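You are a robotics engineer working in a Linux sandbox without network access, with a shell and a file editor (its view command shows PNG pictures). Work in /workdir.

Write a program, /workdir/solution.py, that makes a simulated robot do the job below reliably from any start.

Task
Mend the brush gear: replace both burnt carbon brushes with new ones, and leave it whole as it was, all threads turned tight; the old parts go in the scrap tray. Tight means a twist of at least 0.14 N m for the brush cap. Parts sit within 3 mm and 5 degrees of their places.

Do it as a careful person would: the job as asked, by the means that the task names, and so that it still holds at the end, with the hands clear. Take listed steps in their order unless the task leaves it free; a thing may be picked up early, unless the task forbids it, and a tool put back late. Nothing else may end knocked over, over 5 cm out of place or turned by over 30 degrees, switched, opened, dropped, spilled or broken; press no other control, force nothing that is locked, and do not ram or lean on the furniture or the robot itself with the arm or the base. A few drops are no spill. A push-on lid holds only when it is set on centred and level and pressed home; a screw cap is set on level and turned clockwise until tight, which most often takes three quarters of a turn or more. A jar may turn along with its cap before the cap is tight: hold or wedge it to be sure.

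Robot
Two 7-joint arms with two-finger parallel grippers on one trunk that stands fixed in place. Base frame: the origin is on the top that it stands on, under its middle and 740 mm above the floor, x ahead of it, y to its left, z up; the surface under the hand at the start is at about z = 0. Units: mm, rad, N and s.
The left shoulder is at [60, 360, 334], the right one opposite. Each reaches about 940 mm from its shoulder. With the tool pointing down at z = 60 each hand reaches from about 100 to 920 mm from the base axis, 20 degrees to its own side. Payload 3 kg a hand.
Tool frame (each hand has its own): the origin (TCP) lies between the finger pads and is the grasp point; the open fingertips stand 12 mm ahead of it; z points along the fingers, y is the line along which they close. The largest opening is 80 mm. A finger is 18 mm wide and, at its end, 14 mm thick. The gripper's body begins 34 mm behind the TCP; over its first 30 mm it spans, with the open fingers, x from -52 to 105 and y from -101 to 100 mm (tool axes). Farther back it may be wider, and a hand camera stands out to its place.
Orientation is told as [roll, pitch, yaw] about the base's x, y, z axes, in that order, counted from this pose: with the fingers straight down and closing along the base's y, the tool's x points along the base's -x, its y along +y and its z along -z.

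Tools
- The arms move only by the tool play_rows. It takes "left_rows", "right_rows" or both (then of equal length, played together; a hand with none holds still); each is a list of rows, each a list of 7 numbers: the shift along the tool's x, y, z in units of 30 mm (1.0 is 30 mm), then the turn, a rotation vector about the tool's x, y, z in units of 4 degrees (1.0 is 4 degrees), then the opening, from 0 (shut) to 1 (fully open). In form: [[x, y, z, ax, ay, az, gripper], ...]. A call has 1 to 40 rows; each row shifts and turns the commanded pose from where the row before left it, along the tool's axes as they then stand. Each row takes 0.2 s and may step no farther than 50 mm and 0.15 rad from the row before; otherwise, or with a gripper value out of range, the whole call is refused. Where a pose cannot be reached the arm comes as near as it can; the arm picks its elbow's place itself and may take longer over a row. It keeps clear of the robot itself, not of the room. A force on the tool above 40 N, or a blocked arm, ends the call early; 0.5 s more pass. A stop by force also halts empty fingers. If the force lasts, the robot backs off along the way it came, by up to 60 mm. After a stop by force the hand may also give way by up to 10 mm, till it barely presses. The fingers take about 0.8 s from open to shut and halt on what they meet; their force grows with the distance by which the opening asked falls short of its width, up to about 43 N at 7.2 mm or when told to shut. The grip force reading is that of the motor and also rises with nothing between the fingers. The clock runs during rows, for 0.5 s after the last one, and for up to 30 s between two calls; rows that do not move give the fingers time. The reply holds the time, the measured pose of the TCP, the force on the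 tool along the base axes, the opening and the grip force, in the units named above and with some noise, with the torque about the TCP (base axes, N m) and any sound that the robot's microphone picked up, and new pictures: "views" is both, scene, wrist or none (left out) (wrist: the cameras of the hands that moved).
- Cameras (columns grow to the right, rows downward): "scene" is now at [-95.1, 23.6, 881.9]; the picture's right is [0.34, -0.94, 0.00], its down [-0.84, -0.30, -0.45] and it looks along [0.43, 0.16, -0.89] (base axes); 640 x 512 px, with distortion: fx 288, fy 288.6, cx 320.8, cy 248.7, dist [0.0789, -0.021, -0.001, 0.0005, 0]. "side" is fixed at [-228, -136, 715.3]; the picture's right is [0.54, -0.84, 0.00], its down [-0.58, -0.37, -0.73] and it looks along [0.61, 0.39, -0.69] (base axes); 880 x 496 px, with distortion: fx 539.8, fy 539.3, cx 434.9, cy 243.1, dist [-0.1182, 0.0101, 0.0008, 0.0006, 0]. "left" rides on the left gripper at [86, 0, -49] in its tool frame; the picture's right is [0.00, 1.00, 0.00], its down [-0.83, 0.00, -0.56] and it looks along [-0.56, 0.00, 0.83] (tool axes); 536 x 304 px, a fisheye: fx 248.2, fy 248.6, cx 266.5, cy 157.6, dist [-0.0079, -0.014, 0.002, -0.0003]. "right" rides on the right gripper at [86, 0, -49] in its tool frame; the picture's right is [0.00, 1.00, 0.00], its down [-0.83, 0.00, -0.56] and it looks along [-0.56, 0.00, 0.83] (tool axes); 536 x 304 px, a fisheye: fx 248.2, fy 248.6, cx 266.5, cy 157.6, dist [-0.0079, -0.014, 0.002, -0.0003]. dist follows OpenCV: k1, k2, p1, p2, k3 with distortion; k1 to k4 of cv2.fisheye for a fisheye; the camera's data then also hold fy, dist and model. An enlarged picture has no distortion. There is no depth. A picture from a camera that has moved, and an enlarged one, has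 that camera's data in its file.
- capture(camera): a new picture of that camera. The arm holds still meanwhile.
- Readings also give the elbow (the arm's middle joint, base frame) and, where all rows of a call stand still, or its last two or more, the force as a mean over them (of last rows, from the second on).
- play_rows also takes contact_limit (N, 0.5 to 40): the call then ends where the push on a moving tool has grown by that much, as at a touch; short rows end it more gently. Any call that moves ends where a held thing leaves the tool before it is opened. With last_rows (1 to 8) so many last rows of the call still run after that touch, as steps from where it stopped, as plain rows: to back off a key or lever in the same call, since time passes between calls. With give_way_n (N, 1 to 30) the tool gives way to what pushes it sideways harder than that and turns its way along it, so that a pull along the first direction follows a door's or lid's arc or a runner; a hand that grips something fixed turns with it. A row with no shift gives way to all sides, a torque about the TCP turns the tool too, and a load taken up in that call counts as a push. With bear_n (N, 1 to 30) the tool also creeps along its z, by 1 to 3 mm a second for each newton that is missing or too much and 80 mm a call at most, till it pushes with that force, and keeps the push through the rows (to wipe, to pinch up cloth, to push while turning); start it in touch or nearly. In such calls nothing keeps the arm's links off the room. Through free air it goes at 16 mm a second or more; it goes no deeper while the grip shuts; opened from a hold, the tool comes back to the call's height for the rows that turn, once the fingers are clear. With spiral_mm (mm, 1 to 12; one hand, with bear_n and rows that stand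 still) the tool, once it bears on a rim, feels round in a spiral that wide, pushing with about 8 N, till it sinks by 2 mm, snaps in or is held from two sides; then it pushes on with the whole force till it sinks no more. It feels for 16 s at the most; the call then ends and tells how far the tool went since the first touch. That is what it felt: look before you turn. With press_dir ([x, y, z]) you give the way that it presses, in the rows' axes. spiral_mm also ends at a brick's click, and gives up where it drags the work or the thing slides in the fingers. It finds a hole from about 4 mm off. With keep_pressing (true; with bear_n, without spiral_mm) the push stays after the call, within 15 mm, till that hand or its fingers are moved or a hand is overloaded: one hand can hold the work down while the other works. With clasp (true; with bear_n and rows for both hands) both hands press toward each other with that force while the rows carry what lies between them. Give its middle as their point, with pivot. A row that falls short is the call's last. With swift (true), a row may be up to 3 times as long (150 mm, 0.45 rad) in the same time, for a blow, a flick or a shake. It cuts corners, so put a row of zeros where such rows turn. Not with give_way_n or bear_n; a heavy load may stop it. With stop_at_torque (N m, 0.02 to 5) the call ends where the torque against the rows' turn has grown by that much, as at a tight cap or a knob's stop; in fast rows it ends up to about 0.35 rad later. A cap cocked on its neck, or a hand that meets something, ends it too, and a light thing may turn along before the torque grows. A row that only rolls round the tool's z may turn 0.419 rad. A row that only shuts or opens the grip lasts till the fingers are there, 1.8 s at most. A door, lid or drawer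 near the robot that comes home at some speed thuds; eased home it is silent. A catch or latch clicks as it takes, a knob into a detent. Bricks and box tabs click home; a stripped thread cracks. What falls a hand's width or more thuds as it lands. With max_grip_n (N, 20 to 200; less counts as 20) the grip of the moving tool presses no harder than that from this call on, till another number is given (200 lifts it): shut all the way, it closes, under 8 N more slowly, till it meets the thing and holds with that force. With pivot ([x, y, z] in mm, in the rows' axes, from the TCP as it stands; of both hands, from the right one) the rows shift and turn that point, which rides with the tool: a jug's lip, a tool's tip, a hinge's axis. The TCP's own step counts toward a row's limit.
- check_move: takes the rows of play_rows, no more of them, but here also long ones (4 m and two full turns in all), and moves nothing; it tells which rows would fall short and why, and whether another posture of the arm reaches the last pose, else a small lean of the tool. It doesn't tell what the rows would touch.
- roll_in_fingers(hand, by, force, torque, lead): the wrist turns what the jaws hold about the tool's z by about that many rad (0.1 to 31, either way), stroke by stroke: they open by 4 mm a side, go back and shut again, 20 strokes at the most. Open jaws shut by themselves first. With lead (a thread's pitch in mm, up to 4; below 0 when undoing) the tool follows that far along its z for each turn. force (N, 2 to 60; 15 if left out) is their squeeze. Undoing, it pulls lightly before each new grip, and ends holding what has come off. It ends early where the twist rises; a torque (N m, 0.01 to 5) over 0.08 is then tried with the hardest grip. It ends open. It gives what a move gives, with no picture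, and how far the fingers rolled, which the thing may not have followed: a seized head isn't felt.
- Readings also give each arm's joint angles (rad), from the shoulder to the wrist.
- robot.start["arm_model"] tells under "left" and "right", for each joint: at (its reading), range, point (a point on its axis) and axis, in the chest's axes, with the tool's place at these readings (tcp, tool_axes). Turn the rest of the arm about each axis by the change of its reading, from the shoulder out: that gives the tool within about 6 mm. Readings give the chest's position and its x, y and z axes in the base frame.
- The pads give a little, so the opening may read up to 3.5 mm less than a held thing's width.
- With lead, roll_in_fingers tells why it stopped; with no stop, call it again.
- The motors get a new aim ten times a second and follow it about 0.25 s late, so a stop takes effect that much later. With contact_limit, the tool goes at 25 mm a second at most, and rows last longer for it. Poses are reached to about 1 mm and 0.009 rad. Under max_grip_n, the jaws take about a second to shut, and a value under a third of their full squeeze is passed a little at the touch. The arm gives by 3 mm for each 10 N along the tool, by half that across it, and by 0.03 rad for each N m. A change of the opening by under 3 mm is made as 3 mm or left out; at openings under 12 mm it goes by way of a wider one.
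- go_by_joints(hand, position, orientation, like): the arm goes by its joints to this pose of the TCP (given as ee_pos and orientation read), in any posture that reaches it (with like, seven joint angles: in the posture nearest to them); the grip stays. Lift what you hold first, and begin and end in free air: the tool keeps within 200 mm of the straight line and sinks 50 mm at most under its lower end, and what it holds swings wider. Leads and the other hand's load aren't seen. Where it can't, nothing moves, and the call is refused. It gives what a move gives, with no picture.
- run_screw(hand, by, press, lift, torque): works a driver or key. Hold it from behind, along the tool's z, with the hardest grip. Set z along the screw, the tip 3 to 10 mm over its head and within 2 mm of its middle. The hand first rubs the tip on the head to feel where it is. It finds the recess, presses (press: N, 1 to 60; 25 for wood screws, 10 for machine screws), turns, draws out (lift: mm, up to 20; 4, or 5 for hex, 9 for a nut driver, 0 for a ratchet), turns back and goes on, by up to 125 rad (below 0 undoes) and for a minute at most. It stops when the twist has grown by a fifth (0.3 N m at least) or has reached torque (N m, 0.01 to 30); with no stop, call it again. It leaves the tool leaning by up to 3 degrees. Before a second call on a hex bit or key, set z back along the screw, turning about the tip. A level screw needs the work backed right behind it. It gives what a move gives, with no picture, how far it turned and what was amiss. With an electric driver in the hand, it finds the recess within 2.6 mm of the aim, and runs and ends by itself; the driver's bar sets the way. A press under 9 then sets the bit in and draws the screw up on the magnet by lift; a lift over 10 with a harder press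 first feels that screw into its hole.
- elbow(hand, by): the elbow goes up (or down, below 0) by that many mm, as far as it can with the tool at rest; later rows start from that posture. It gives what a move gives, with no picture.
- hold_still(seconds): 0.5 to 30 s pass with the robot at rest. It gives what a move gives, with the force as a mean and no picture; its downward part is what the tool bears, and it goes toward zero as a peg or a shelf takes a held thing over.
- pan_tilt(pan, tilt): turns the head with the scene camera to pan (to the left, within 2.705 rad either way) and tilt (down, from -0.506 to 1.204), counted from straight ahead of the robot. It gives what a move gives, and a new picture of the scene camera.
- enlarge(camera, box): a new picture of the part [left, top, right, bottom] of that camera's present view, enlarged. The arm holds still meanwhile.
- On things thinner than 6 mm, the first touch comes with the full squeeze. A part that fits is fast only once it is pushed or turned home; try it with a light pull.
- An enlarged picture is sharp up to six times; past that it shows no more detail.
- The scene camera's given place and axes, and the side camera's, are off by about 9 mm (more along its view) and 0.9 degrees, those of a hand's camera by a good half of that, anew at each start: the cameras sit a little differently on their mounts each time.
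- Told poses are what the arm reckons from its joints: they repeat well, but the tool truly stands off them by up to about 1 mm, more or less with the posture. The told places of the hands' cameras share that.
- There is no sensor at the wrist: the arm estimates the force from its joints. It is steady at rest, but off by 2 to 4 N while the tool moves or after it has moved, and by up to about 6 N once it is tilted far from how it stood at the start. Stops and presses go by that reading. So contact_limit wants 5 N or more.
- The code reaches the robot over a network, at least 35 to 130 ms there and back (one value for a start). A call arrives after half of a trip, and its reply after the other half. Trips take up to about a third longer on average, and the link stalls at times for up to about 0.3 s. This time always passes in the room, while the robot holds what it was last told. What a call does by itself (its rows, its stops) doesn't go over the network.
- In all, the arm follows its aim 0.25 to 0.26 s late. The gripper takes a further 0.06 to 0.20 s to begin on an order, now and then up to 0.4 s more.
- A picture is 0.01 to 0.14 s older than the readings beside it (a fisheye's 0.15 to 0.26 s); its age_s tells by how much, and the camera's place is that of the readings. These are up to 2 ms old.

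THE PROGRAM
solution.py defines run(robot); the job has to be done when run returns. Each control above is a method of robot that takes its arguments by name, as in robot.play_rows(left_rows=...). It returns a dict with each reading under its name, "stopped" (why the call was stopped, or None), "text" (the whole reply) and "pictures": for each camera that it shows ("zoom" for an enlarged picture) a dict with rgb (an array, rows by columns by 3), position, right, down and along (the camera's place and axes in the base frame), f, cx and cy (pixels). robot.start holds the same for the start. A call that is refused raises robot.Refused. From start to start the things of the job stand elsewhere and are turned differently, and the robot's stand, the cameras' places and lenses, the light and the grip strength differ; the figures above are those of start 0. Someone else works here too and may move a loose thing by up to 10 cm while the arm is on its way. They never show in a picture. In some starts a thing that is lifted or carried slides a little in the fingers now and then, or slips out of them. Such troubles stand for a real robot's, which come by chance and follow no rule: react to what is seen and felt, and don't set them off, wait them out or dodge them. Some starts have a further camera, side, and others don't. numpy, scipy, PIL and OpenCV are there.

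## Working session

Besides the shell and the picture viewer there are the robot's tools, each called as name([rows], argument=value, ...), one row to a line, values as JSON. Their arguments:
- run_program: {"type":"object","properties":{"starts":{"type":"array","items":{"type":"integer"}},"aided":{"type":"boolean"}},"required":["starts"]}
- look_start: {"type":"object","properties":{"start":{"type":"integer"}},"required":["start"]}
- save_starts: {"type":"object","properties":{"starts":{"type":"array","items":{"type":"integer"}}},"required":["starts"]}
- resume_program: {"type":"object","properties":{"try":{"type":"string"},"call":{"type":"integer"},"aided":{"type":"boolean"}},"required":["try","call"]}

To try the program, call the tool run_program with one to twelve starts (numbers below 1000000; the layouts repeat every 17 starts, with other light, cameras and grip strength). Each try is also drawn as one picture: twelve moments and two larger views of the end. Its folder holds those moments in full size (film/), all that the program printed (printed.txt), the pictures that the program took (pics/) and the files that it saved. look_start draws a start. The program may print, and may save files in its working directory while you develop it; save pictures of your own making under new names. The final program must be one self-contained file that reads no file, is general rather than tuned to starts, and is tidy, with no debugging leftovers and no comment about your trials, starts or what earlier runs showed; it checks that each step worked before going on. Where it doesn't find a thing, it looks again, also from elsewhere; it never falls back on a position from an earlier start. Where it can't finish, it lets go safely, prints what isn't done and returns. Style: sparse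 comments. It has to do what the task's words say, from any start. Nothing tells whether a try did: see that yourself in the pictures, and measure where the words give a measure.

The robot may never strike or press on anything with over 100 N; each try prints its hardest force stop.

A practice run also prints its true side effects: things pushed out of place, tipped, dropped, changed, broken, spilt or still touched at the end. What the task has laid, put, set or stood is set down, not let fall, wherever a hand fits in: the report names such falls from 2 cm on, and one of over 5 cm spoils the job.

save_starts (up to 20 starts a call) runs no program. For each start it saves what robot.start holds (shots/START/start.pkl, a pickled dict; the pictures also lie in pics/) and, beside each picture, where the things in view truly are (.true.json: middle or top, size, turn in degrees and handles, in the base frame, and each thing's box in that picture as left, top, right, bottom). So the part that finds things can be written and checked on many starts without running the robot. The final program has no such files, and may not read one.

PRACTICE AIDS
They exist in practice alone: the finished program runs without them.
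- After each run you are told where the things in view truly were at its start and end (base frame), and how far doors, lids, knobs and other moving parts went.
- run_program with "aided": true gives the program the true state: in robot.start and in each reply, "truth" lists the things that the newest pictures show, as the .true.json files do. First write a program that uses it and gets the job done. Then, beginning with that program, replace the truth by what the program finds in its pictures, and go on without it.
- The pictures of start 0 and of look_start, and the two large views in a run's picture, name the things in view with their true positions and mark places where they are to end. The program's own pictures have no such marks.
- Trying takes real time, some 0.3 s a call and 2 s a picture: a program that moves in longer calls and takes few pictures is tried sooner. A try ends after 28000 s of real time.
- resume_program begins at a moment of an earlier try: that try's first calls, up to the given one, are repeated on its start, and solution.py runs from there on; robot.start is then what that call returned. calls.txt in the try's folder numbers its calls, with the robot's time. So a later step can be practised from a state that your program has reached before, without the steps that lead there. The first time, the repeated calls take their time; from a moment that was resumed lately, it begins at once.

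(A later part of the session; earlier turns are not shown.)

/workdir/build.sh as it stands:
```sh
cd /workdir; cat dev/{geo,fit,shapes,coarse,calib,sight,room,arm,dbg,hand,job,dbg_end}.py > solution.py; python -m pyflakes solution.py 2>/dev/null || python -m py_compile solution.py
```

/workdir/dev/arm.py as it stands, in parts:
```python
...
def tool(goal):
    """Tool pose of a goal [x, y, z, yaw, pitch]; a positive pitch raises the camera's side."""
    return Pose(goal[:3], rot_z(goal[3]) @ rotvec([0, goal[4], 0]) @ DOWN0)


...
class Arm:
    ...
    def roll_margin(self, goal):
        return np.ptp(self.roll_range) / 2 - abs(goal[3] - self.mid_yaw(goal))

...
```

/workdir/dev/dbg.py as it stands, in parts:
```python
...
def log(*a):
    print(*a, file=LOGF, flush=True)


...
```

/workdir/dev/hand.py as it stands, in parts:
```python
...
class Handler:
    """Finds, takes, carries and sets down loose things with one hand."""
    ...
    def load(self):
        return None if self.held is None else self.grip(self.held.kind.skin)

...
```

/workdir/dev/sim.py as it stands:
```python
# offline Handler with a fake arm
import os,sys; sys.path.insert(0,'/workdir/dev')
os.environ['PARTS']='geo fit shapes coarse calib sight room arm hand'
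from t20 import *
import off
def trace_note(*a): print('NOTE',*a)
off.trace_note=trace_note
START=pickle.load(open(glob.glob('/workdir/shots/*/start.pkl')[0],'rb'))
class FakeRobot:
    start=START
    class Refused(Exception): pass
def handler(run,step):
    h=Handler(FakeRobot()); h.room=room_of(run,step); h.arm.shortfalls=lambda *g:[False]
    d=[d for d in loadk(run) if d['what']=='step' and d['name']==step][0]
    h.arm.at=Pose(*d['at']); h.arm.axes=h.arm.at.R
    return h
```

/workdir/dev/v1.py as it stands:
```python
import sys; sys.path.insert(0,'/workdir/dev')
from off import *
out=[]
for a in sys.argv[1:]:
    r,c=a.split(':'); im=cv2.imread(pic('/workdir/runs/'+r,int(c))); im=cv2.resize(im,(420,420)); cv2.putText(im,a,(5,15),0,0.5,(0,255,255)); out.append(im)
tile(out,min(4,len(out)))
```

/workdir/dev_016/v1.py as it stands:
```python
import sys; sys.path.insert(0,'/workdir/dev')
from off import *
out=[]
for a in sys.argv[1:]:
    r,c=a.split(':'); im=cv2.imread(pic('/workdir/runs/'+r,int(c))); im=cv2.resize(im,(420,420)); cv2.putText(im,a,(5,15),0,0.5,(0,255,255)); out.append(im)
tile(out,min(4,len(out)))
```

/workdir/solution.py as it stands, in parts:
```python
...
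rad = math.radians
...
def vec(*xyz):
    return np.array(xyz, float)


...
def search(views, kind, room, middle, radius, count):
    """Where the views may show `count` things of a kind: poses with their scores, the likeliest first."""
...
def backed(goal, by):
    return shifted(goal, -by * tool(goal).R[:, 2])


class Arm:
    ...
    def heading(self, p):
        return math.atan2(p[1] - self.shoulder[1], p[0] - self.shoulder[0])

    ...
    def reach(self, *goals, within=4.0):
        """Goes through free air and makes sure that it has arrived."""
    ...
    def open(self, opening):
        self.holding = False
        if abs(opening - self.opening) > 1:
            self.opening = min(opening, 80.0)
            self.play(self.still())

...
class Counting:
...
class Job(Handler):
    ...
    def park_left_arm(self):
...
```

run_program(starts=[12,14,15,16,8,18,22,26], aided=true)

```text
start 12: the program ran to its end; ended at 267 s after 1547 calls; force stops 0; side effects: none; picture: runs/019_start12/film.png
truly, at the start (base frame, mm): new carbon brush middle [296.0, 248.0, 23.0], turned 165.0 degrees; new carbon brush middle [406.0, 158.0, 6.0], turned 85.0 degrees; brush guard middle [290.0, 64.0, 104.0], turned -135.0 degrees; scrap top [484.0, 214.0, 4.0], turned -146.0 degrees; leaflet middle [561.0, -9.0, 133.0], turned -127.0 degrees; yellow coil middle [523.0, 460.0, 12.0], turned -116.0 degrees; blue coil middle [590.0, 392.0, 12.0], turned -139.0 degrees; blue coil middle [590.0, 534.0, 12.0], turned -150.0 degrees; red coil middle [654.0, 463.0, 12.0], turned -155.0 degrees; hand nut middle [633.0, 315.0, 8.0], turned -135.0 degrees; scrap tray middle [484.0, 214.0, 15.0], turned -146.0 degrees; connection board middle [721.0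, 368.0, 9.0], turned -135.0 degrees
truly, at the end (base frame, mm): new carbon brush middle [296.0, 248.0, 23.0], turned 165.0 degrees; new carbon brush middle [161.0, 136.0, 6.0], turned -176.0 degrees; brush guard middle [290.0, 64.0, 104.0], turned -135.0 degrees; scrap top [484.0, 214.0, 4.0], turned -146.0 degrees; scrap tray middle [484.0, 214.0, 15.0], turned -146.0 degrees
Stopped: there is no room to set a new brush down. Not done: standing the new brushes up, taking off the guard, unscrewing cap 1, unscrewing cap 2, scrapping burnt brush 1, scrapping burnt brush 2, fitting new brush 1, fitting new brush 2, screwing on cap 1, screwing on cap 2, putting the guard back, taking the hand away.

start 14: the program ran to its end; ended at 388 s after 2314 calls; force stops 0; side effects: none; picture: runs/019_start14/film.png
truly, at the start (base frame, mm): new carbon brush middle [399.0, 200.0, 6.0], turned -172.0 degrees; new carbon brush middle [164.0, 131.0, 23.0], turned 95.0 degrees; brush guard middle [290.0, 64.0, 104.0], turned -135.0 degrees; scrap top [495.0, 240.0, 4.0], turned -128.0 degrees; leaflet middle [612.0, 7.0, 133.0], turned -143.0 degrees; yellow coil middle [523.0, 460.0, 12.0], turned -116.0 degrees; blue coil middle [590.0, 392.0, 12.0], turned -139.0 degrees; blue coil middle [590.0, 534.0, 12.0], turned -150.0 degrees; red coil middle [654.0, 463.0, 12.0], turned -155.0 degrees; scrap tray middle [495.0, 240.0, 15.0], turned -128.0 degrees; hand nut middle [633.0, 315.0, 8.0], turned -135.0 degrees
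truly, at the end (base frame, mm): new carbon brush middle [257.0, 210.0, 6.0], turned -97.0 degrees; new carbon brush middle [164.0, 131.0, 23.0], turned 95.0 degrees; brush guard middle [290.0, 64.0, 104.0], turned -135.0 degrees; scrap top [495.0, 240.0, 4.0], turned -128.0 degrees; scrap tray middle [495.0, 240.0, 15.0], turned -128.0 degrees; leaflet middle [612.0, 7.0, 133.0], turned -143.0 degrees; yellow coil middle [523.0, 460.0, 12.0], turned -116.0 degrees
Stopped: there is no room to set a new brush down. Not done: standing the new brushes up, taking off the guard, unscrewing cap 1, unscrewing cap 2, scrapping burnt brush 1, scrapping burnt brush 2, fitting new brush 1, fitting new brush 2, screwing on cap 1, screwing on cap 2, putting the guard back, taking the hand away.

start 15: the program ran to its end; ended at 501 s after 298 calls; force stops 0; side effects: none; picture: runs/019_start15/film.png
truly, at the start (base frame, mm): new carbon brush middle [382.0, -24.0, 23.0], turned -84.0 degrees; new carbon brush middle [241.0, 256.0, 23.0], turned 0.0 degrees; brush guard middle [290.0, 64.0, 104.0], turned -135.0 degrees; scrap top [490.0, 194.0, 4.0], turned -147.0 degrees; leaflet middle [556.0, -63.0, 133.0], turned -142.0 degrees; yellow coil middle [523.0, 460.0, 12.0], turned -116.0 degrees; blue coil middle [590.0, 392.0, 12.0], turned -139.0 degrees; blue coil middle [590.0, 534.0, 12.0], turned -150.0 degrees; red coil middle [654.0, 463.0, 12.0], turned -155.0 degrees; hand nut middle [633.0, 315.0, 8.0], turned -135.0 degrees; scrap tray middle [490.0, 194.0, 15.0], turned -147.0 degrees; connection board middle [721.0, 368.0, 9.0], turned -135.0 degrees
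truly, at the end (base frame, mm): new carbon brush middle [315.0, 88.0, 81.0], turned 45.0 degrees; new carbon brush middle [265.0, 39.0, 81.0], turned 45.0 degrees; brush guard middle [290.0, 64.0, 104.0], turned -135.0 degrees; burnt carbon brush middle [470.0, 180.0, 27.0], turned -135.0 degrees; burnt carbon brush middle [513.0, 210.0, 27.0], turned -135.0 degrees; scrap top [490.0, 194.0, 4.0], turned -147.0 degrees; leaflet middle [556.0, -63.0, 133.0], turned -142.0 degrees; scrap tray middle [490.0, 194.0, 15.0], turned -147.0 degrees
end 501.4

start 16: the program ran to its end; ended at 347 s after 226 calls; force stops 1, the hardest at 40 N; side effects: none; picture: runs/019_start16/film.png
truly, at the start (base frame, mm): new carbon brush middle [154.0, 131.0, 23.0], turned -133.0 degrees; new carbon brush middle [326.0, -24.0, 23.0], turned 0.0 degrees; brush guard middle [290.0, 64.0, 104.0], turned -135.0 degrees; scrap top [487.0, 162.0, 4.0], turned -129.0 degrees; leaflet middle [539.0, -44.0, 133.0], turned -135.0 degrees; yellow coil middle [523.0, 460.0, 12.0], turned -116.0 degrees; blue coil middle [590.0, 392.0, 12.0], turned -139.0 degrees; hand nut middle [633.0, 315.0, 8.0], turned -135.0 degrees; blue coil middle [590.0, 534.0, 12.0], turned -150.0 degrees; red coil middle [654.0, 463.0, 12.0], turned -155.0 degrees; scrap tray middle [487.0, 162.0, 15.0], turned -129.0 degrees; connection board middle [721.0, 368.0, 9.0], turned -135.0 degrees
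truly, at the end (base frame, mm): new carbon brush middle [154.0, 131.0, 23.0], turned -133.0 degrees; new carbon brush middle [166.0, 76.0, 23.0], turned 90.0 degrees; brush cap middle [309.0, 344.0, 14.0], turned -134.0 degrees; brush cap middle [269.0, 244.0, 14.0], turned 132.0 degrees; brush guard middle [209.0, 174.0, 30.0], turned -90.0 degrees; burnt carbon brush middle [471.0, 140.0, 27.0], turned -135.0 degrees; burnt carbon brush middle [504.0, 182.0, 27.0], turned -135.0 degrees; scrap top [487.0, 162.0, 4.0], turned -129.0 degrees; scrap tray middle [487.0, 162.0, 15.0], turned -129.0 degrees; leaflet middle [539.0, -44.0, 133.0], turned -135.0 degrees
Stopped: a new brush cannot be stood up. Not done: fitting new brush 1, fitting new brush 2, screwing on cap 1, screwing on cap 2, putting the guard back, taking the hand away.

start 8: the program ran to its end; ended at 565 s after 380 calls; force stops 0; side effects: none; picture: runs/019_start8/film.png
truly, at the start (base frame, mm): new carbon brush middle [394.0, 89.0, 31.0], turned 41.0 degrees; new carbon brush middle [156.0, 149.0, 23.0], turned 9.0 degrees; brush guard middle [290.0, 64.0, 104.0], turned -135.0 degrees; scrap top [503.0, 215.0, 4.0], turned -91.0 degrees; leaflet middle [559.0, -50.0, 133.0], turned -136.0 degrees; yellow coil middle [523.0, 460.0, 12.0], turned -116.0 degrees; blue coil middle [590.0, 392.0, 12.0], turned -139.0 degrees; scrap tray middle [503.0, 215.0, 15.0], turned -91.0 degrees; hand nut middle [633.0, 315.0, 8.0], turned -135.0 degrees; blue coil middle [590.0, 534.0, 12.0], turned -150.0 degrees; red coil middle [654.0, 463.0, 12.0], turned -155.0 degrees
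truly, at the end (base frame, mm): new carbon brush middle [315.0, 89.0, 81.0], turned -135.0 degrees; new carbon brush middle [265.0, 39.0, 81.0], turned 45.0 degrees; brush cap middle [315.0, 88.0, 94.0], turned -139.0 degrees; brush cap middle [160.0, 112.0, 14.0], turned 46.0 degrees; brush guard middle [220.0, 185.0, 30.0], turned -90.0 degrees; burnt carbon brush middle [504.0, 188.0, 27.0], turned -135.0 degrees; burnt carbon brush middle [503.0, 241.0, 27.0], turned -135.0 degrees; scrap top [503.0, 215.0, 4.0], turned -91.0 degrees
LOST a brush cap is not in its place
lost brush cap [400. 184.  14.] yaw-45.2 z[  0.   0. 100.] 344.5
found brush cap [403.8 154.   14. ] yaw-4.0 z[  0.   0. 100.] 361.3
LOST a brush cap is not in its place
lost brush cap [160. 112.  14.] yaw-128.6 z[  0.   0. 100.] 440.0
found brush cap [160.2 117.2  14. ] yaw175.2 z[  0.   0. 100.] 455.8
Stopped: a brush cap cannot be stood up. Not done: screwing on cap 2, putting the guard back, taking the hand away.

start 18: the program ran to its end; ended at 456 s after 288 calls; force stops 0; side effects: none; picture: runs/019_start18/film.png
truly, at the start (base frame, mm): new carbon brush middle [231.0, 426.0, 23.0], turned 59.0 degrees; new carbon brush middle [340.0, 293.0, 23.0], turned 44.0 degrees; brush guard middle [325.0, 99.0, 104.0], turned -135.0 degrees; scrap top [487.0, 224.0, 4.0], turned -30.0 degrees; leaflet middle [639.0, 59.0, 133.0], turned -130.0 degrees; yellow coil middle [559.0, 495.0, 12.0], turned -116.0 degrees
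truly, at the end (base frame, mm): new carbon brush middle [301.0, 74.0, 81.0], turned 45.0 degrees; new carbon brush middle [350.0, 124.0, 81.0], turned 45.0 degrees; brush guard middle [325.0, 99.0, 104.0], turned -135.0 degrees; burnt carbon brush middle [514.0, 210.0, 27.0], turned -135.0 degrees; burnt carbon brush middle [465.0, 237.0, 27.0], turned -135.0 degrees; scrap top [487.0, 224.0, 4.0], turned -30.0 degrees; scrap tray middle [487.0, 224.0, 15.0], turned -30.0 degrees; leaflet middle [639.0, 59.0, 133.0], turned -130.0 degrees
end 455.8

start 22: the program ran to its end; ended at 485 s after 293 calls; force stops 2, the hardest at 40 N; side effects: none; picture: runs/019_start22/film.png
truly, at the start (base frame, mm): new carbon brush middle [252.0, 280.0, 23.0], turned 91.0 degrees; new carbon brush middle [134.0, 94.0, 23.0], turned 109.0 degrees; brush guard middle [255.0, 28.0, 104.0], turned -135.0 degrees; scrap top [418.0, 164.0, 4.0], turned -148.0 degrees; leaflet middle [523.0, -34.0, 133.0], turned -132.0 degrees; blue coil middle [555.0, 357.0, 12.0], turned -139.0 degrees; yellow coil middle [488.0, 424.0, 12.0], turned -116.0 degrees; scrap tray middle [418.0, 164.0, 15.0], turned -148.0 degrees; hand nut middle [598.0, 279.0, 8.0], turned -135.0 degrees; red coil middle [619.0, 428.0, 12.0], turned -155.0 degrees; blue coil middle [555.0, 499.0, 12.0], turned -150.0 degrees
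truly, at the end (base frame, mm): new carbon brush middle [230.0, 4.0, 81.0], turned 45.0 degrees; new carbon brush middle [279.0, 53.0, 81.0], turned 45.0 degrees; brush guard middle [255.0, 28.0, 104.0], turned -135.0 degrees; burnt carbon brush middle [396.0, 149.0, 27.0], turned -135.0 degrees; burnt carbon brush middle [440.0, 176.0, 27.0], turned -135.0 degrees; scrap top [418.0, 165.0, 4.0], turned -148.0 degrees; leaflet middle [523.0, -34.0, 133.0], turned -132.0 degrees; scrap tray middle [418.0, 165.0, 15.0], turned -148.0 degrees
LOST a brush cap is not in its place
lost brush cap [316. 328.  14.] yaw-45.0 z[  0.   0. 100.] 281.1
found brush cap [288.6 337.7  14. ] yaw6.1 z[  0.   0. 100.] 295.6
end 484.8

start 26: the program ran to its end; ended at 462 s after 272 calls; force stops 0; side effects: none; picture: runs/019_start26/film.png
truly, at the start (base frame, mm): new carbon brush middle [215.0, 138.0, 23.0], turned -101.0 degrees; new carbon brush middle [330.0, 239.0, 23.0], turned -20.0 degrees; brush guard middle [325.0, 99.0, 104.0], turned -135.0 degrees; scrap top [518.0, 227.0, 4.0], turned 132.0 degrees; leaflet middle [655.0, 48.0, 133.0], turned -129.0 degrees; scrap tray middle [518.0, 227.0, 15.0], turned 132.0 degrees; yellow coil middle [559.0, 495.0, 12.0], turned -116.0 degrees; blue coil middle [626.0, 428.0, 12.0], turned -139.0 degrees
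truly, at the end (base frame, mm): new carbon brush middle [300.0, 74.0, 81.0], turned 45.0 degrees; new carbon brush middle [350.0, 124.0, 81.0], turned 45.0 degrees; brush guard middle [325.0, 99.0, 104.0], turned -134.0 degrees; burnt carbon brush middle [540.0, 205.0, 27.0], turned -135.0 degrees; burnt carbon brush middle [504.0, 245.0, 27.0], turned -135.0 degrees; scrap top [518.0, 227.0, 4.0], turned 132.0 degrees; scrap tray middle [518.0, 227.0, 15.0], turned 132.0 degrees; leaflet middle [655.0, 48.0, 133.0], turned -129.0 degrees
end 462.2
```

```bash
cd /workdir && cat > ev.sh <<'E'
# ev.sh run from-pattern [n] : events
grep -v '^ ' runs/$1/log.txt | sed -n "/$2/,\$p" | sed 's/z\[ *-\?0\. *-\?0\. *100\.\]//g; s/  */ /g; s/\.0\b//g' | cut -c1-190 | head -${3:-30}
E
echo 16; bash ev.sh 019_start16 'fitting new brush 1' 16; sed -n '/STEP fitting new brush 1/,$p' runs/019_start16/log.txt | grep '^  t' | head -24 | cut -c1-150 | sed 's/e\[[^]]*\]//'; echo 8; bash ev.sh 019_start8 'screwing on cap 1' 26
```

```text
16
STEP fitting new brush 1 233 call 140
NOTE grips 7
GLANCE 143 new brush [324.7 -24.3 23. ] yaw-1.3 -> [324.9 -25. 23. ] yaw0.9 0.70 TRUE [326, -24, 23] yaw0 tilt0
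NOTE grips 64
GLANCE 157 new brush [160. 76. 23.] yaw46.1 -> [159.7 77. 23. ] yaw60.2 0.70 TRUE [162, 76, 23] yaw61 tilt0
NOTE grips 64
GLANCE 171 new brush [160. 76. 23.] yaw105.3 -> [162.4 76.2 23. ] yaw91.3 0.70 TRUE [165, 77, 23] yaw90 tilt0
NOTE grips 62
GLANCE 185 new brush [160. 76. 23.] yaw91.3 -> [160.1 77.1 23. ] yaw105.4 0.66 TRUE [163, 77, 23] yaw106 tilt0
NOTE grips 64
GLANCE 199 new brush [160. 76. 23.] yaw105.2 -> [160.5 76.6 23. ] yaw90.9 0.71 TRUE [163, 78, 23] yaw90 tilt0
NOTE grips 62
GLANCE 213 new brush [160. 76. 23.] yaw90.8 -> [160.8 77.8 23. ] yaw105.4 0.65 TRUE [164, 78, 23] yaw106 tilt0
Traceback (most recent call last):
<run_path>.Trouble: a new brush cannot be stood up

  t237.1 n12 p[324.3 -23.1  92.3] y103.7 p0.0 w39.9 f[ 0.5  0.6 -1.4] tz0.2  
  t238.9 n1 p[325.1 -25.5  74.2] y105.9 p0.0 w39.9 f[-0.4  1.6  0.3] tz0.24  
  t240.9 n7 p[324.6 -24.6  44.5] y105.9 p0.0 w39.9 f[0.7 2.9 0.5] tz0.24  {'contact_limit': 12}
  t242.3 n2 p[324.5 -24.6  44.3] y105.9 p0.0 w11.8 f[0.7 3.  0.4] tz0.24  {'max_grip_n': 200}
  t243.6 n3 p[324.8 -24.9  58.3] y105.9 p0.0 w11.8 f[ 0.9  1.9 -2.5] tz0.06  
  t247.0 n13 p[159.5  76.9  73.3] y150.9 p-0.2 w11.8 f[ 0.   1.9 -0.2] tz0.09  
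  t248.6 n5 p[159.7  76.3  55.5] y150.9 p-0.2 w11.8 f[ 1.3  2.4 -0.3] tz0.15  {'contact_limit': 8}
  t251.1 n16 p[159.5  76.7  44.2] y150.9 p-0.2 w11.8 f[ 0.9  1.8 -1. ] tz0.03  {'contact_limit': 6} stopped in row 10 (right hand)
  t252.1 n1 p[159.5  76.7  44.1] y150.9 p-0.2 w29.6 f[ 0.9  1.7 -1.7] tz0.03  
  t253.1 n2 p[159.5  75.6  83.6] y150.9 p-0.2 w29.6 f[ 1.3  1.4 -0.6] tz-0.05  
  t260.1 n30 p[159.9  76.   92.2] y-43.9 p-0.0 w35.7 f[ 1.1  1.4 -0.1] tz0.19  
  t261.8 n1 p[159.5  76.4  74.2] y-44.8 p-0.0 w35.7 f[-0.8  1.9 -0.1] tz0.28  
  t263.8 n7 p[160.   77.6  44.2] y-44.8 p-0.0 w35.7 f[0.6 2.9 1.4] tz0.36  {'contact_limit': 12}
  t265.2 n2 p[160.   77.6  44.2] y-44.8 p-0.0 w11.8 f[0.5 2.9 1.5] tz0.37  {'max_grip_n': 200}
  t266.6 n3 p[160.5  77.6  56.5] y-44.8 p-0.0 w11.8 f[0.4 1.7 0. ] tz-0.03  
  t269.5 n11 p[159.2  76.   71.8] y0.2 p0.3 w11.8 f[ 1.5  1.1 -1.3] tz0.12  
  t270.9 n4 p[159.5  76.2  56.8] y0.2 p0.3 w11.8 f[-0.1  0.4 -0.6] tz0.3  {'contact_limit': 8}
  t273.6 n17 p[160.2  75.9  44.1] y0.2 p0.3 w11.8 f[-1.   2.5  0.7] tz0.07  {'contact_limit': 6} stopped in row 11 (right hand): t
  t274.8 n1 p[160.2  75.9  44.1] y0.2 p0.3 w29.6 f[-1.   2.3  0.5] tz0.08  
  t275.8 n2 p[160.3  75.7  84.3] y0.2 p0.3 w29.6 f[ 0.6  0.3 -1.4] tz-0.16  
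  t278.3 n7 p[160.5  76.3  91.7] y15.3 p-0.0 w35.7 f[-2.2  0.6  0.5] tz0.09  
  t279.9 n1 p[162.1  76.6  73.7] y16.3 p-0.0 w35.7 f[ 1.4  1.7 -0.6] tz0.28  
  t281.6 n6 p[161.6  76.1  44.3] y16.3 p-0.0 w35.7 f[-1.2  2.4  0.1] tz0.14  {'contact_limit': 12}
  t283.0 n2 p[161.5  76.   44.3] y16.3 p-0.0 w11.8 f[-1.3  2.4  0. ] tz0.13  {'max_grip_n': 200}
8
STEP screwing on cap 1 272.3 call 168
NOTE grips 15
GLANCE 171 brush cap [280. 256. 14.] yaw-90.2 -> [280.2 258.2 14. ] yaw-0 0.68 TRUE [280, 257, 14] yaw-179 tilt0
GRIP 178 brush cap [-0.1 -0. 5.1] -> [-0.1 -0.5 0.4] 0 0.38 0.44 [314.2 89. 135.1] yaw-144.9 TRUE [314, 88, 136] yaw-144 tilt0
NOTE turned 3.0091357536407464
SITS 205 brush cap [ 0.1 0. -0.2] 0.77 0.53 [314.4 89.5 93.8] TRUE [315, 88, 94] yaw-139 tilt0
STEP screwing on cap 2 340.4 call 205
NOTE grips 4
GLANCE 208 brush cap [400. 184. 14.] yaw-45.2 -> [409. 169.8 14. ] yaw0.2 0.05 TRUE [403, 154, 14] yaw-134 tilt0
NOTE LOST a brush cap is not in its place
LOST brush cap [400. 184. 14.] yaw-45.2 TRUE [403, 154, 14] yaw-134 tilt0 
NOTE on seat 0.06927727524908547 6
FOUND brush cap [403.8 154. 14. ] yaw-4 TRUE [403, 154, 14] yaw-134 tilt0 
NOTE grips 2
GLANCE 221 brush cap [403.8 154. 14. ] yaw-4 -> [402.6 153.7 14. ] yaw-1.3 0.21 TRUE [403, 154, 14] yaw-134 tilt0
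NOTE grips 6
GLANCE 235 brush cap [160. 100. 14.] yaw133.6 -> [158.8 100.1 14. ] yaw0.7 0.28 TRUE [159, 100, 14] yaw2 tilt0
NOTE grips 4
GLANCE 249 brush cap [148. 88. 14.] yaw-179.7 -> [146.9 88.6 14. ] yaw0.1 0.55 TRUE [147, 88, 14] yaw2 tilt0
NOTE grips 3
GLANCE 263 brush cap [148. 64. 14.] yaw179.7 -> [148. 63.5 14. ] yaw6.8 0.52 TRUE [148, 64, 14] yaw2 tilt0
NOTE grips 6
GLANCE 277 brush cap [160. 112. 14.] yaw-128.6 -> [160.7 117.3 14. ] yaw-0 0.27 TRUE [160, 117, 14] yaw46 tilt0
NOTE LOST a brush cap is not in its place
LOST brush cap [160. 112. 14.] yaw-128.6 TRUE [160, 117, 14] yaw46 tilt0 
NOTE on seat 0.11347227905171932 6
```

```bash
cd /workdir && bash ev.sh 019_start12 'standing' 12;  grep short runs/019_start12/log.txt | sed 's/.*(row [0-9]*: //; s/;.*//' | sort | uniq -c; grep short runs/019_start12/log.txt | awk 'NR%130==1' | cut -c1-150;  grep '^  t' runs/019_start12/log.txt | tail -12 | cut -c1-130
```

```text
STEP standing the new brushes up 58.8 call 31
NOTE grips 0
NOTE grips 24
GLANCE 34 new brush [404.5 158.5 6. ] yaw49 z[66. 75. 0.] -> [405.8 159.6 6. ] yaw48.9 z[66. 75. 0.] 0.36 TRUE [406, 158, 6] yaw85 tilt90
Traceback (most recent call last):
<run_path>.Trouble: there is no room to set a new brush down

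      5 joint 5 at its end (1 is at the shoulder)
    195 the arm is stretched
    810 the arm would meet the other arm
    470 the arm would meet the robot's body
    short [([143.0, 147.0, 16.0], 184, 50)] row 3, 4, 5 (row 3: the arm would meet the robot's body; short by 37.0 mm and 0.175 rad; no clear posture 
    short [([111.0, 125.0, 16.0], 49, 50)] row 7, 8 (row 7: the arm would meet the robot's body; short by 70.0 mm and 0.0 rad; another posture of the 
    short [([183.0, 317.0, 16.0], 49, 50)] row 5, 6, 7, 8 (row 5: the arm would meet the other arm; short by 51.0 mm and 0.611 rad; no clear posture r
    short [([123.0, 153.0, 16.0], 94, 50)] row 4, 5, 6, 7 (row 4: the arm would meet the other arm; short by 22.0 mm and 0.192 rad; no clear posture r
    short [([225.0, 377.0, 16.0], 4, 50)] row 5, 6, 7, 8, 9 (row 5: the arm is stretched; short by 10.0 mm and 0.14 rad; no clear posture reaches the 
    short [([251.0, 303.0, 16.0], 184, 50)] row 3, 4, 5 (row 3: the arm would meet the other arm; short by 46.0 mm and 0.262 rad; no clear posture rea
    short [([99.0, 153.0, 16.0], 94, 50)] row 4, 5, 6, 7 (row 4: the arm would meet the other arm; short by 31.0 mm and 0.244 rad; no clear posture re
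    short [([275.0, 339.0, 16.0], 184, 50)] row 3, 4, 5 (row 3: the arm would meet the other arm; short by 49.0 mm and 0.279 rad; no clear posture rea
    short [([243.0, 353.0, 16.0], 49, 50)] row 5, 6, 7, 8 (row 5: the arm would meet the other arm; short by 42.0 mm and 0.541 rad; no clear posture r
    short [([189.0, 401.0, 16.0], 4, 50)] row 5, 6, 7, 8, 9 (row 5: the arm would meet the other arm; short by 20.0 mm and 0.279 rad; no clear posture
    short [([99.0, 81.0, 16.0], 94, 50)] row 5, 6, 7 (row 5: the arm would meet the other arm; short by 81.0 mm and 0.681 rad; no clear posture reache
    short [([195.0, 329.0, 16.0], 49, 50)] row 5, 6, 7, 8 (row 5: the arm would meet the other arm; short by 43.0 mm and 0.524 rad; no clear posture r
  t68.7 n26 p[410.6 165.9  61.7] y229.0 p-12.0 w43.9 f[0.2 0.2 1.4] tz-0.09 e[ 278. -182.  500.] 
  t70.3 n1 p[409.8 164.6  45. ] y228.9 p-12.0 w43.9 f[1.4 0.9 1.3] tz-0.11 e[ 282. -179.  491.] 
  t72.3 n7 p[405.2 159.5  16. ] y228.9 p-12.0 w43.9 f[2.1 1.  2. ] tz0.01 e[ 287. -175.  479.] {'contact_limit': 12}
  t73.7 n2 p[405.4 159.4  16.1] y228.9 p-12.0 w19.3 f[2.1 1.  2.2] tz0.02 e[ 287. -175.  479.] {'max_grip_n': 200}
  t248.8 n8 p[405.6 159.3  58. ] y228.9 p-12.0 w19.3 f[ 0.9  2.  -2.6] tz-0.26 e[ 279. -186.  503.] 
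  t256.9 n37 p[160.4 136.9  43.2] y3.9 p-11.9 w19.3 f[ 1.6 -0.5  1.2] tz0.09 e[  76. -149.  583.] 
  t258.3 n4 p[160.4 135.7  27.9] y3.9 p-11.9 w19.3 f[ 1.5 -0.7  0.4] tz0.11 e[  75. -139.  574.] {'contact_limit': 8}
  t260.9 n16 p[160.5 135.8  16.1] y3.9 p-11.9 w19.3 f[1.  1.4 2.1] tz0.05 e[  75. -131.  566.] {'contact_limit': 6} stopped in row
  t261.9 n1 p[160.4 135.8  16. ] y3.9 p-11.9 w37.3 f[1.1 1.3 1.5] tz0.04 e[  75. -131.  566.] 
  t262.9 n2 p[152.3 135.1  54.9] y3.9 p-11.9 w37.3 f[ 1.1 -0.9 -1.9] tz-0.31 e[  73. -158.  591.] 
  t263.9 n1 p[152.3 135.1  54.9] y3.9 p-11.9 w55.3 f[ 0.9 -0.9 -1.6] tz-0.28 e[  73. -158.  591.] 
  t266.7 n11 p[153.  135.  259.9] y3.9 p-11.9 w55.3 f[-0.1 -0.6 -0.9] tz-0.17 e[  70. -296.  654.] 
```

```bash
cd /workdir && cat > dev/e20.py <<'E'


def run(robot):
    import pickle
    job = Job(Counting(robot)); arm = job.arm
    job.park_left_arm()
    arm.reach(arm.goal(vec(330, 150, 230), rad(100)))
    out = []
    for pitch, z in ((50, 16.5), (-28, 16.5), (-40, 40), (62, 40)):
        for x, y in ((170, 120), (170, 220), (260, 180), (260, 280), (260, 400), (350, 250), (350, 350), (350, 450), (450, 300), (450, 400), (420, 170), (550, 250), (330, -80), (250, -130)):
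            row = ''
            for yaw in range(0, 360, 30):
                goal = arm.goal(vec(x, y, z), rad(yaw), rad(pitch))
                rows = np.array(arm.rows([np.r_[goal[:2], 200, goal[3:]], backed(goal, 48), goal], 150.0, 0.7)).tolist()
                s = robot.check_move(right_rows=rows).get("right hand would fall short", "")
                c = '.' if not s else 'A' if 'other arm' in s else 'B' if 'body' in s else 'S' if 'stretched' in s else re.search(r'joint (\d)', s)[1] if re.search(r'joint (\d)', s) else '?'
                row += c
                out.append((goal, s))
            log(pitch, x, y, row, round(math.degrees(arm.heading(goal))))
    pickle.dump(out, open('reach.pkl', 'wb'))
E
cat dev/{geo,fit,shapes,coarse,calib,sight,room,arm,dbg,hand,job,e20}.py > solution.py
```

```text
(no output)
```

run_program(starts=[0], aided=true)

```text
start 0: the program ran to its end; ended at 109 s after 675 calls; force stops 0; side effects: none; picture: runs/020_start0/film.png
truly, at the start (base frame, mm): new carbon brush middle [179.0, 134.0, 23.0], turned -106.0 degrees; new carbon brush middle [239.0, 246.0, 23.0], turned 113.0 degrees; brush guard middle [290.0, 64.0, 104.0], turned -135.0 degrees; scrap top [456.0, 192.0, 4.0], turned 151.0 degrees; leaflet middle [568.0, -24.0, 133.0], turned -127.0 degrees; yellow coil middle [523.0, 460.0, 12.0], turned -116.0 degrees; blue coil middle [590.0, 392.0, 12.0], turned -139.0 degrees; blue coil middle [590.0, 534.0, 12.0], turned -150.0 degrees; hand nut middle [633.0, 315.0, 8.0], turned -135.0 degrees; scrap tray middle [456.0, 192.0, 15.0], turned 151.0 degrees; red coil middle [654.0, 463.0, 12.0], turned -155.0 degrees; connection board middle [721.0, 368.0, 9.0], turned -135.0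 degrees
truly, at the end (base frame, mm): new carbon brush middle [179.0, 134.0, 23.0], turned -106.0 degrees; new carbon brush middle [239.0, 246.0, 23.0], turned 113.0 degrees; brush guard middle [290.0, 64.0, 104.0], turned -135.0 degrees; scrap top [456.0, 192.0, 4.0], turned 151.0 degrees; scrap tray middle [456.0, 192.0, 15.0], turned 151.0 degrees; leaflet middle [568.0, -24.0, 133.0], turned -127.0 degrees; hand nut middle [633.0, 315.0, 8.0], turned -135.0 degrees; blue coil middle [590.0, 392.0, 12.0], turned -139.0 degrees; yellow coil middle [523.0, 460.0, 12.0], turned -116.0 degrees
```

```bash
cd /workdir && grep -v '^ ' runs/020_start0/log.txt | awk '{k=$2" "$3" h"$5; if(!(k in a)) o[++n]=k; a[k]=a[k]"   "$4} END{print "yaw 0..330: pitch 50 / -28 / -40 / 62"; for(i=1;i<=n;i++) printf "%-14s%s\n", o[i], a[o[i]]}'
```

```text
yaw 0..330: pitch 50 / -28 / -40 / 62
170 120 h77      ...AAABB....   B..........B   BB........AB   ...AAABBB2..
170 220 h79      .BAAAAAA....   AAB....BAAAA   AA.....BAAAA   .BAAAAAAB2..
260 180 h70      ....AA......   ..........B.   ..........BA   ..SAAAB.52..
260 280 h73      .SSSAAAB....   AB.......AAA   AB.....SSAAA   .SSSAAAB....
260 400 h75      SSSAAAAAAB2.   AAAB..SSSSSA   AAAB..SSSSSA   SSSAAAAAAB2.
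350 250 h65      .SSSAA......   ..........A.   .......SSSAA   SSSSAAA.5...
350 350 h68      SSSSAAA.....   A.....SSSSAA   A.....SSSSAA   SSSSAAA.....
350 450 h70      SSSSSAAA...S   AA..SSSSSSAA   AA...SSSSSAA   SSSSAAAA..SS
450 300 h59      SSSSS.......   ......SSSS7.   ......SSSSS.   SSSSSB.....S
450 400 h63      SSSSSAS...SS   S...SSSSSSSS   S....SSSSSSS   SSSSSSA..2SS
420 170 h56      .SSS........   ............   .......SS...   SSSS....2...
550 250 h51      SSSSS......S   .....SSSSSS.   .....SSSSSS.   SSSSS....2.S
330 -80 h46      ........B...   ............   .B..........   ........B...
250 -130 h50     ......B4BB..   2444........   4B44........   .....B4B4B..
```

```bash
cd /workdir && bash build.sh; cat > dev/t27.py <<'E'
from sim import *
D=pickle.load(open('/workdir/runs/020_start0/reach.pkl','rb')); S=vec(60,-360,334); h=Handler(FakeRobot())
rows=[]
for g,s in D:
    c='.' if not s else 'A' if 'other arm' in s else 'B' if 'body' in s else 'S' if 'stretched' in s else 'J'
    W=tool(g)([0,0,-210]); way=W[:2]-S[:2]; far=np.linalg.norm(way)
    rows.append((c,np.linalg.norm(W-S),np.linalg.norm(W[:2]-(60,360)),(way[0]*360+way[1]*60)/far,h.arm.roll_margin(g),far))
for c in '.ABSJ':
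    X=np.array([r[1:] for r in rows if r[0]==c]); print(c,len(X)); print(np.percentile(X,[0,5,25,50,75,95,100],axis=0).T.round(1))
X=np.array([r[1:] for r in rows]); ok=np.array([r[0]=='.' for r in rows])
for R,A,P,M in [(790,230,130,0.3),(780,220,130,0.3),(770,200,130,0.3),(790,200,120,0.3),(790,250,140,0.3),(800,190,120,0.0)]:
    m=(X[:,0]<R)&(X[:,1]>A)&(X[:,2]>P)&(X[:,3]>M)&(X[:,4]>330); print(R,A,P,M,m.sum(),ok[m].mean().round(2),(m&ok).sum()/ok.sum())
E
python dev/t27.py
```

```text
. 345
[[292.  352.2 505.1 613.2 709.1 782.8 805.8]
 [152.1 213.8 298.5 371.1 460.8 623.  709.3]
 [ 80.4 132.7 186.6 224.2 264.  338.3 363.9]
 [ -0.3  -0.2   0.5   1.3   2.1   2.8   2.9]
 [216.9 316.7 476.5 590.3 691.  766.1 789.2]]
A 108
[[ 527.4  595.2  679.6  747.4  820.6  935.2 1009.5]
 [  26.9   57.6  111.5  150.9  204.7  269.1  318.9]
 [  13.1   39.6   84.6  116.2  136.9  153.3  174.5]
 [  -0.2   -0.2    0.6    1.6    2.3    2.8    2.9]
 [ 489.9  576.7  660.   731.3  801.4  921.6  990.4]]
B 38
[[222.4 239.2 375.7 519.9 652.3 732.4 810.8]
 [146.8 171.2 210.2 246.3 400.3 644.7 701.6]
 [  3.4  20.4  75.2 128.7 175.5 336.1 364.2]
 [ -0.2  -0.2   0.3   1.3   1.6   2.1   2.3]
 [140.4 172.8 320.9 492.1 625.8 708.8 786.9]]
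S 160
[[ 776.   799.8  850.6  888.1  948.7 1027.8 1061.4]
 [ 196.   265.7  356.9  426.3  492.7  609.5  684.3]
 [ 113.1  158.   186.7  219.4  250.1  294.1  319.1]
 [  -0.3   -0.1    0.7    1.3    2.     2.7    2.8]
 [ 753.8  778.6  831.   874.2  934.2 1009.1 1043.3]]
J 21
[[213.4 229.1 250.7 370.2 528.3 721.4 830.1]
 [297.5 316.6 357.1 490.  572.7 653.2 657.8]
 [ 67.2 142.1 182.1 211.9 294.  330.2 348.8]
 [ -0.3  -0.3   0.2   0.6   1.4   2.8   2.8]
 [119.5 157.9 212.4 314.4 490.8 694.4 819.6]]
790 230 130 0.3 232 0.95 0.6376811594202898
780 220 130 0.3 224 0.96 0.6231884057971014
770 200 130 0.3 224 0.96 0.6202898550724638
790 200 120 0.3 252 0.94 0.6840579710144927
790 250 140 0.3 219 0.95 0.6028985507246377
800 190 120 0.0 304 0.91 0.8
```

```bash
cd /workdir && grep -h 'GLANCE.*brush cap' runs/01[89]_*/log.txt | sed 's/.*100.\] \([0-9.]*\) TRUE.*/\1/' | tr '\n' ' '; python dev/v1.py 019_start8:221 019_start8:235 019_start8:277 019_start8:208; grep -A3 'GLANCE 263' runs/019_start8/log.txt | cut -c1-100 | tail -3
```

```text
0.60 0.61 0.70 0.64 0.67 0.63 0.60 0.66 0.50 0.47 0.03 0.57 0.53 0.64 0.60 0.68 0.05 0.21 0.28 0.55 0.52 0.27 0.26 0.26 0.27 0.26 0.26 0.25   t422.2 n1 p[144.6  69.   50. ] y123.3 p12.0 w62.2 f[0.7 1.1 1. ] tz-0.15 e[ 185. -200.  590.] 
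  t424.2 n7 p[148.3  63.1  19.1] y123.3 p12.0 w62.2 f[2.1 2.6 0.4] tz-0.04 e[ 198. -184.  572.] {'co
  t425.6 n2 p[148.3  63.2  19.2] y123.3 p12.0 w37.5 f[2.2 2.5 0.6] tz-0.02 e[ 198. -184.  572.] {'ma
```

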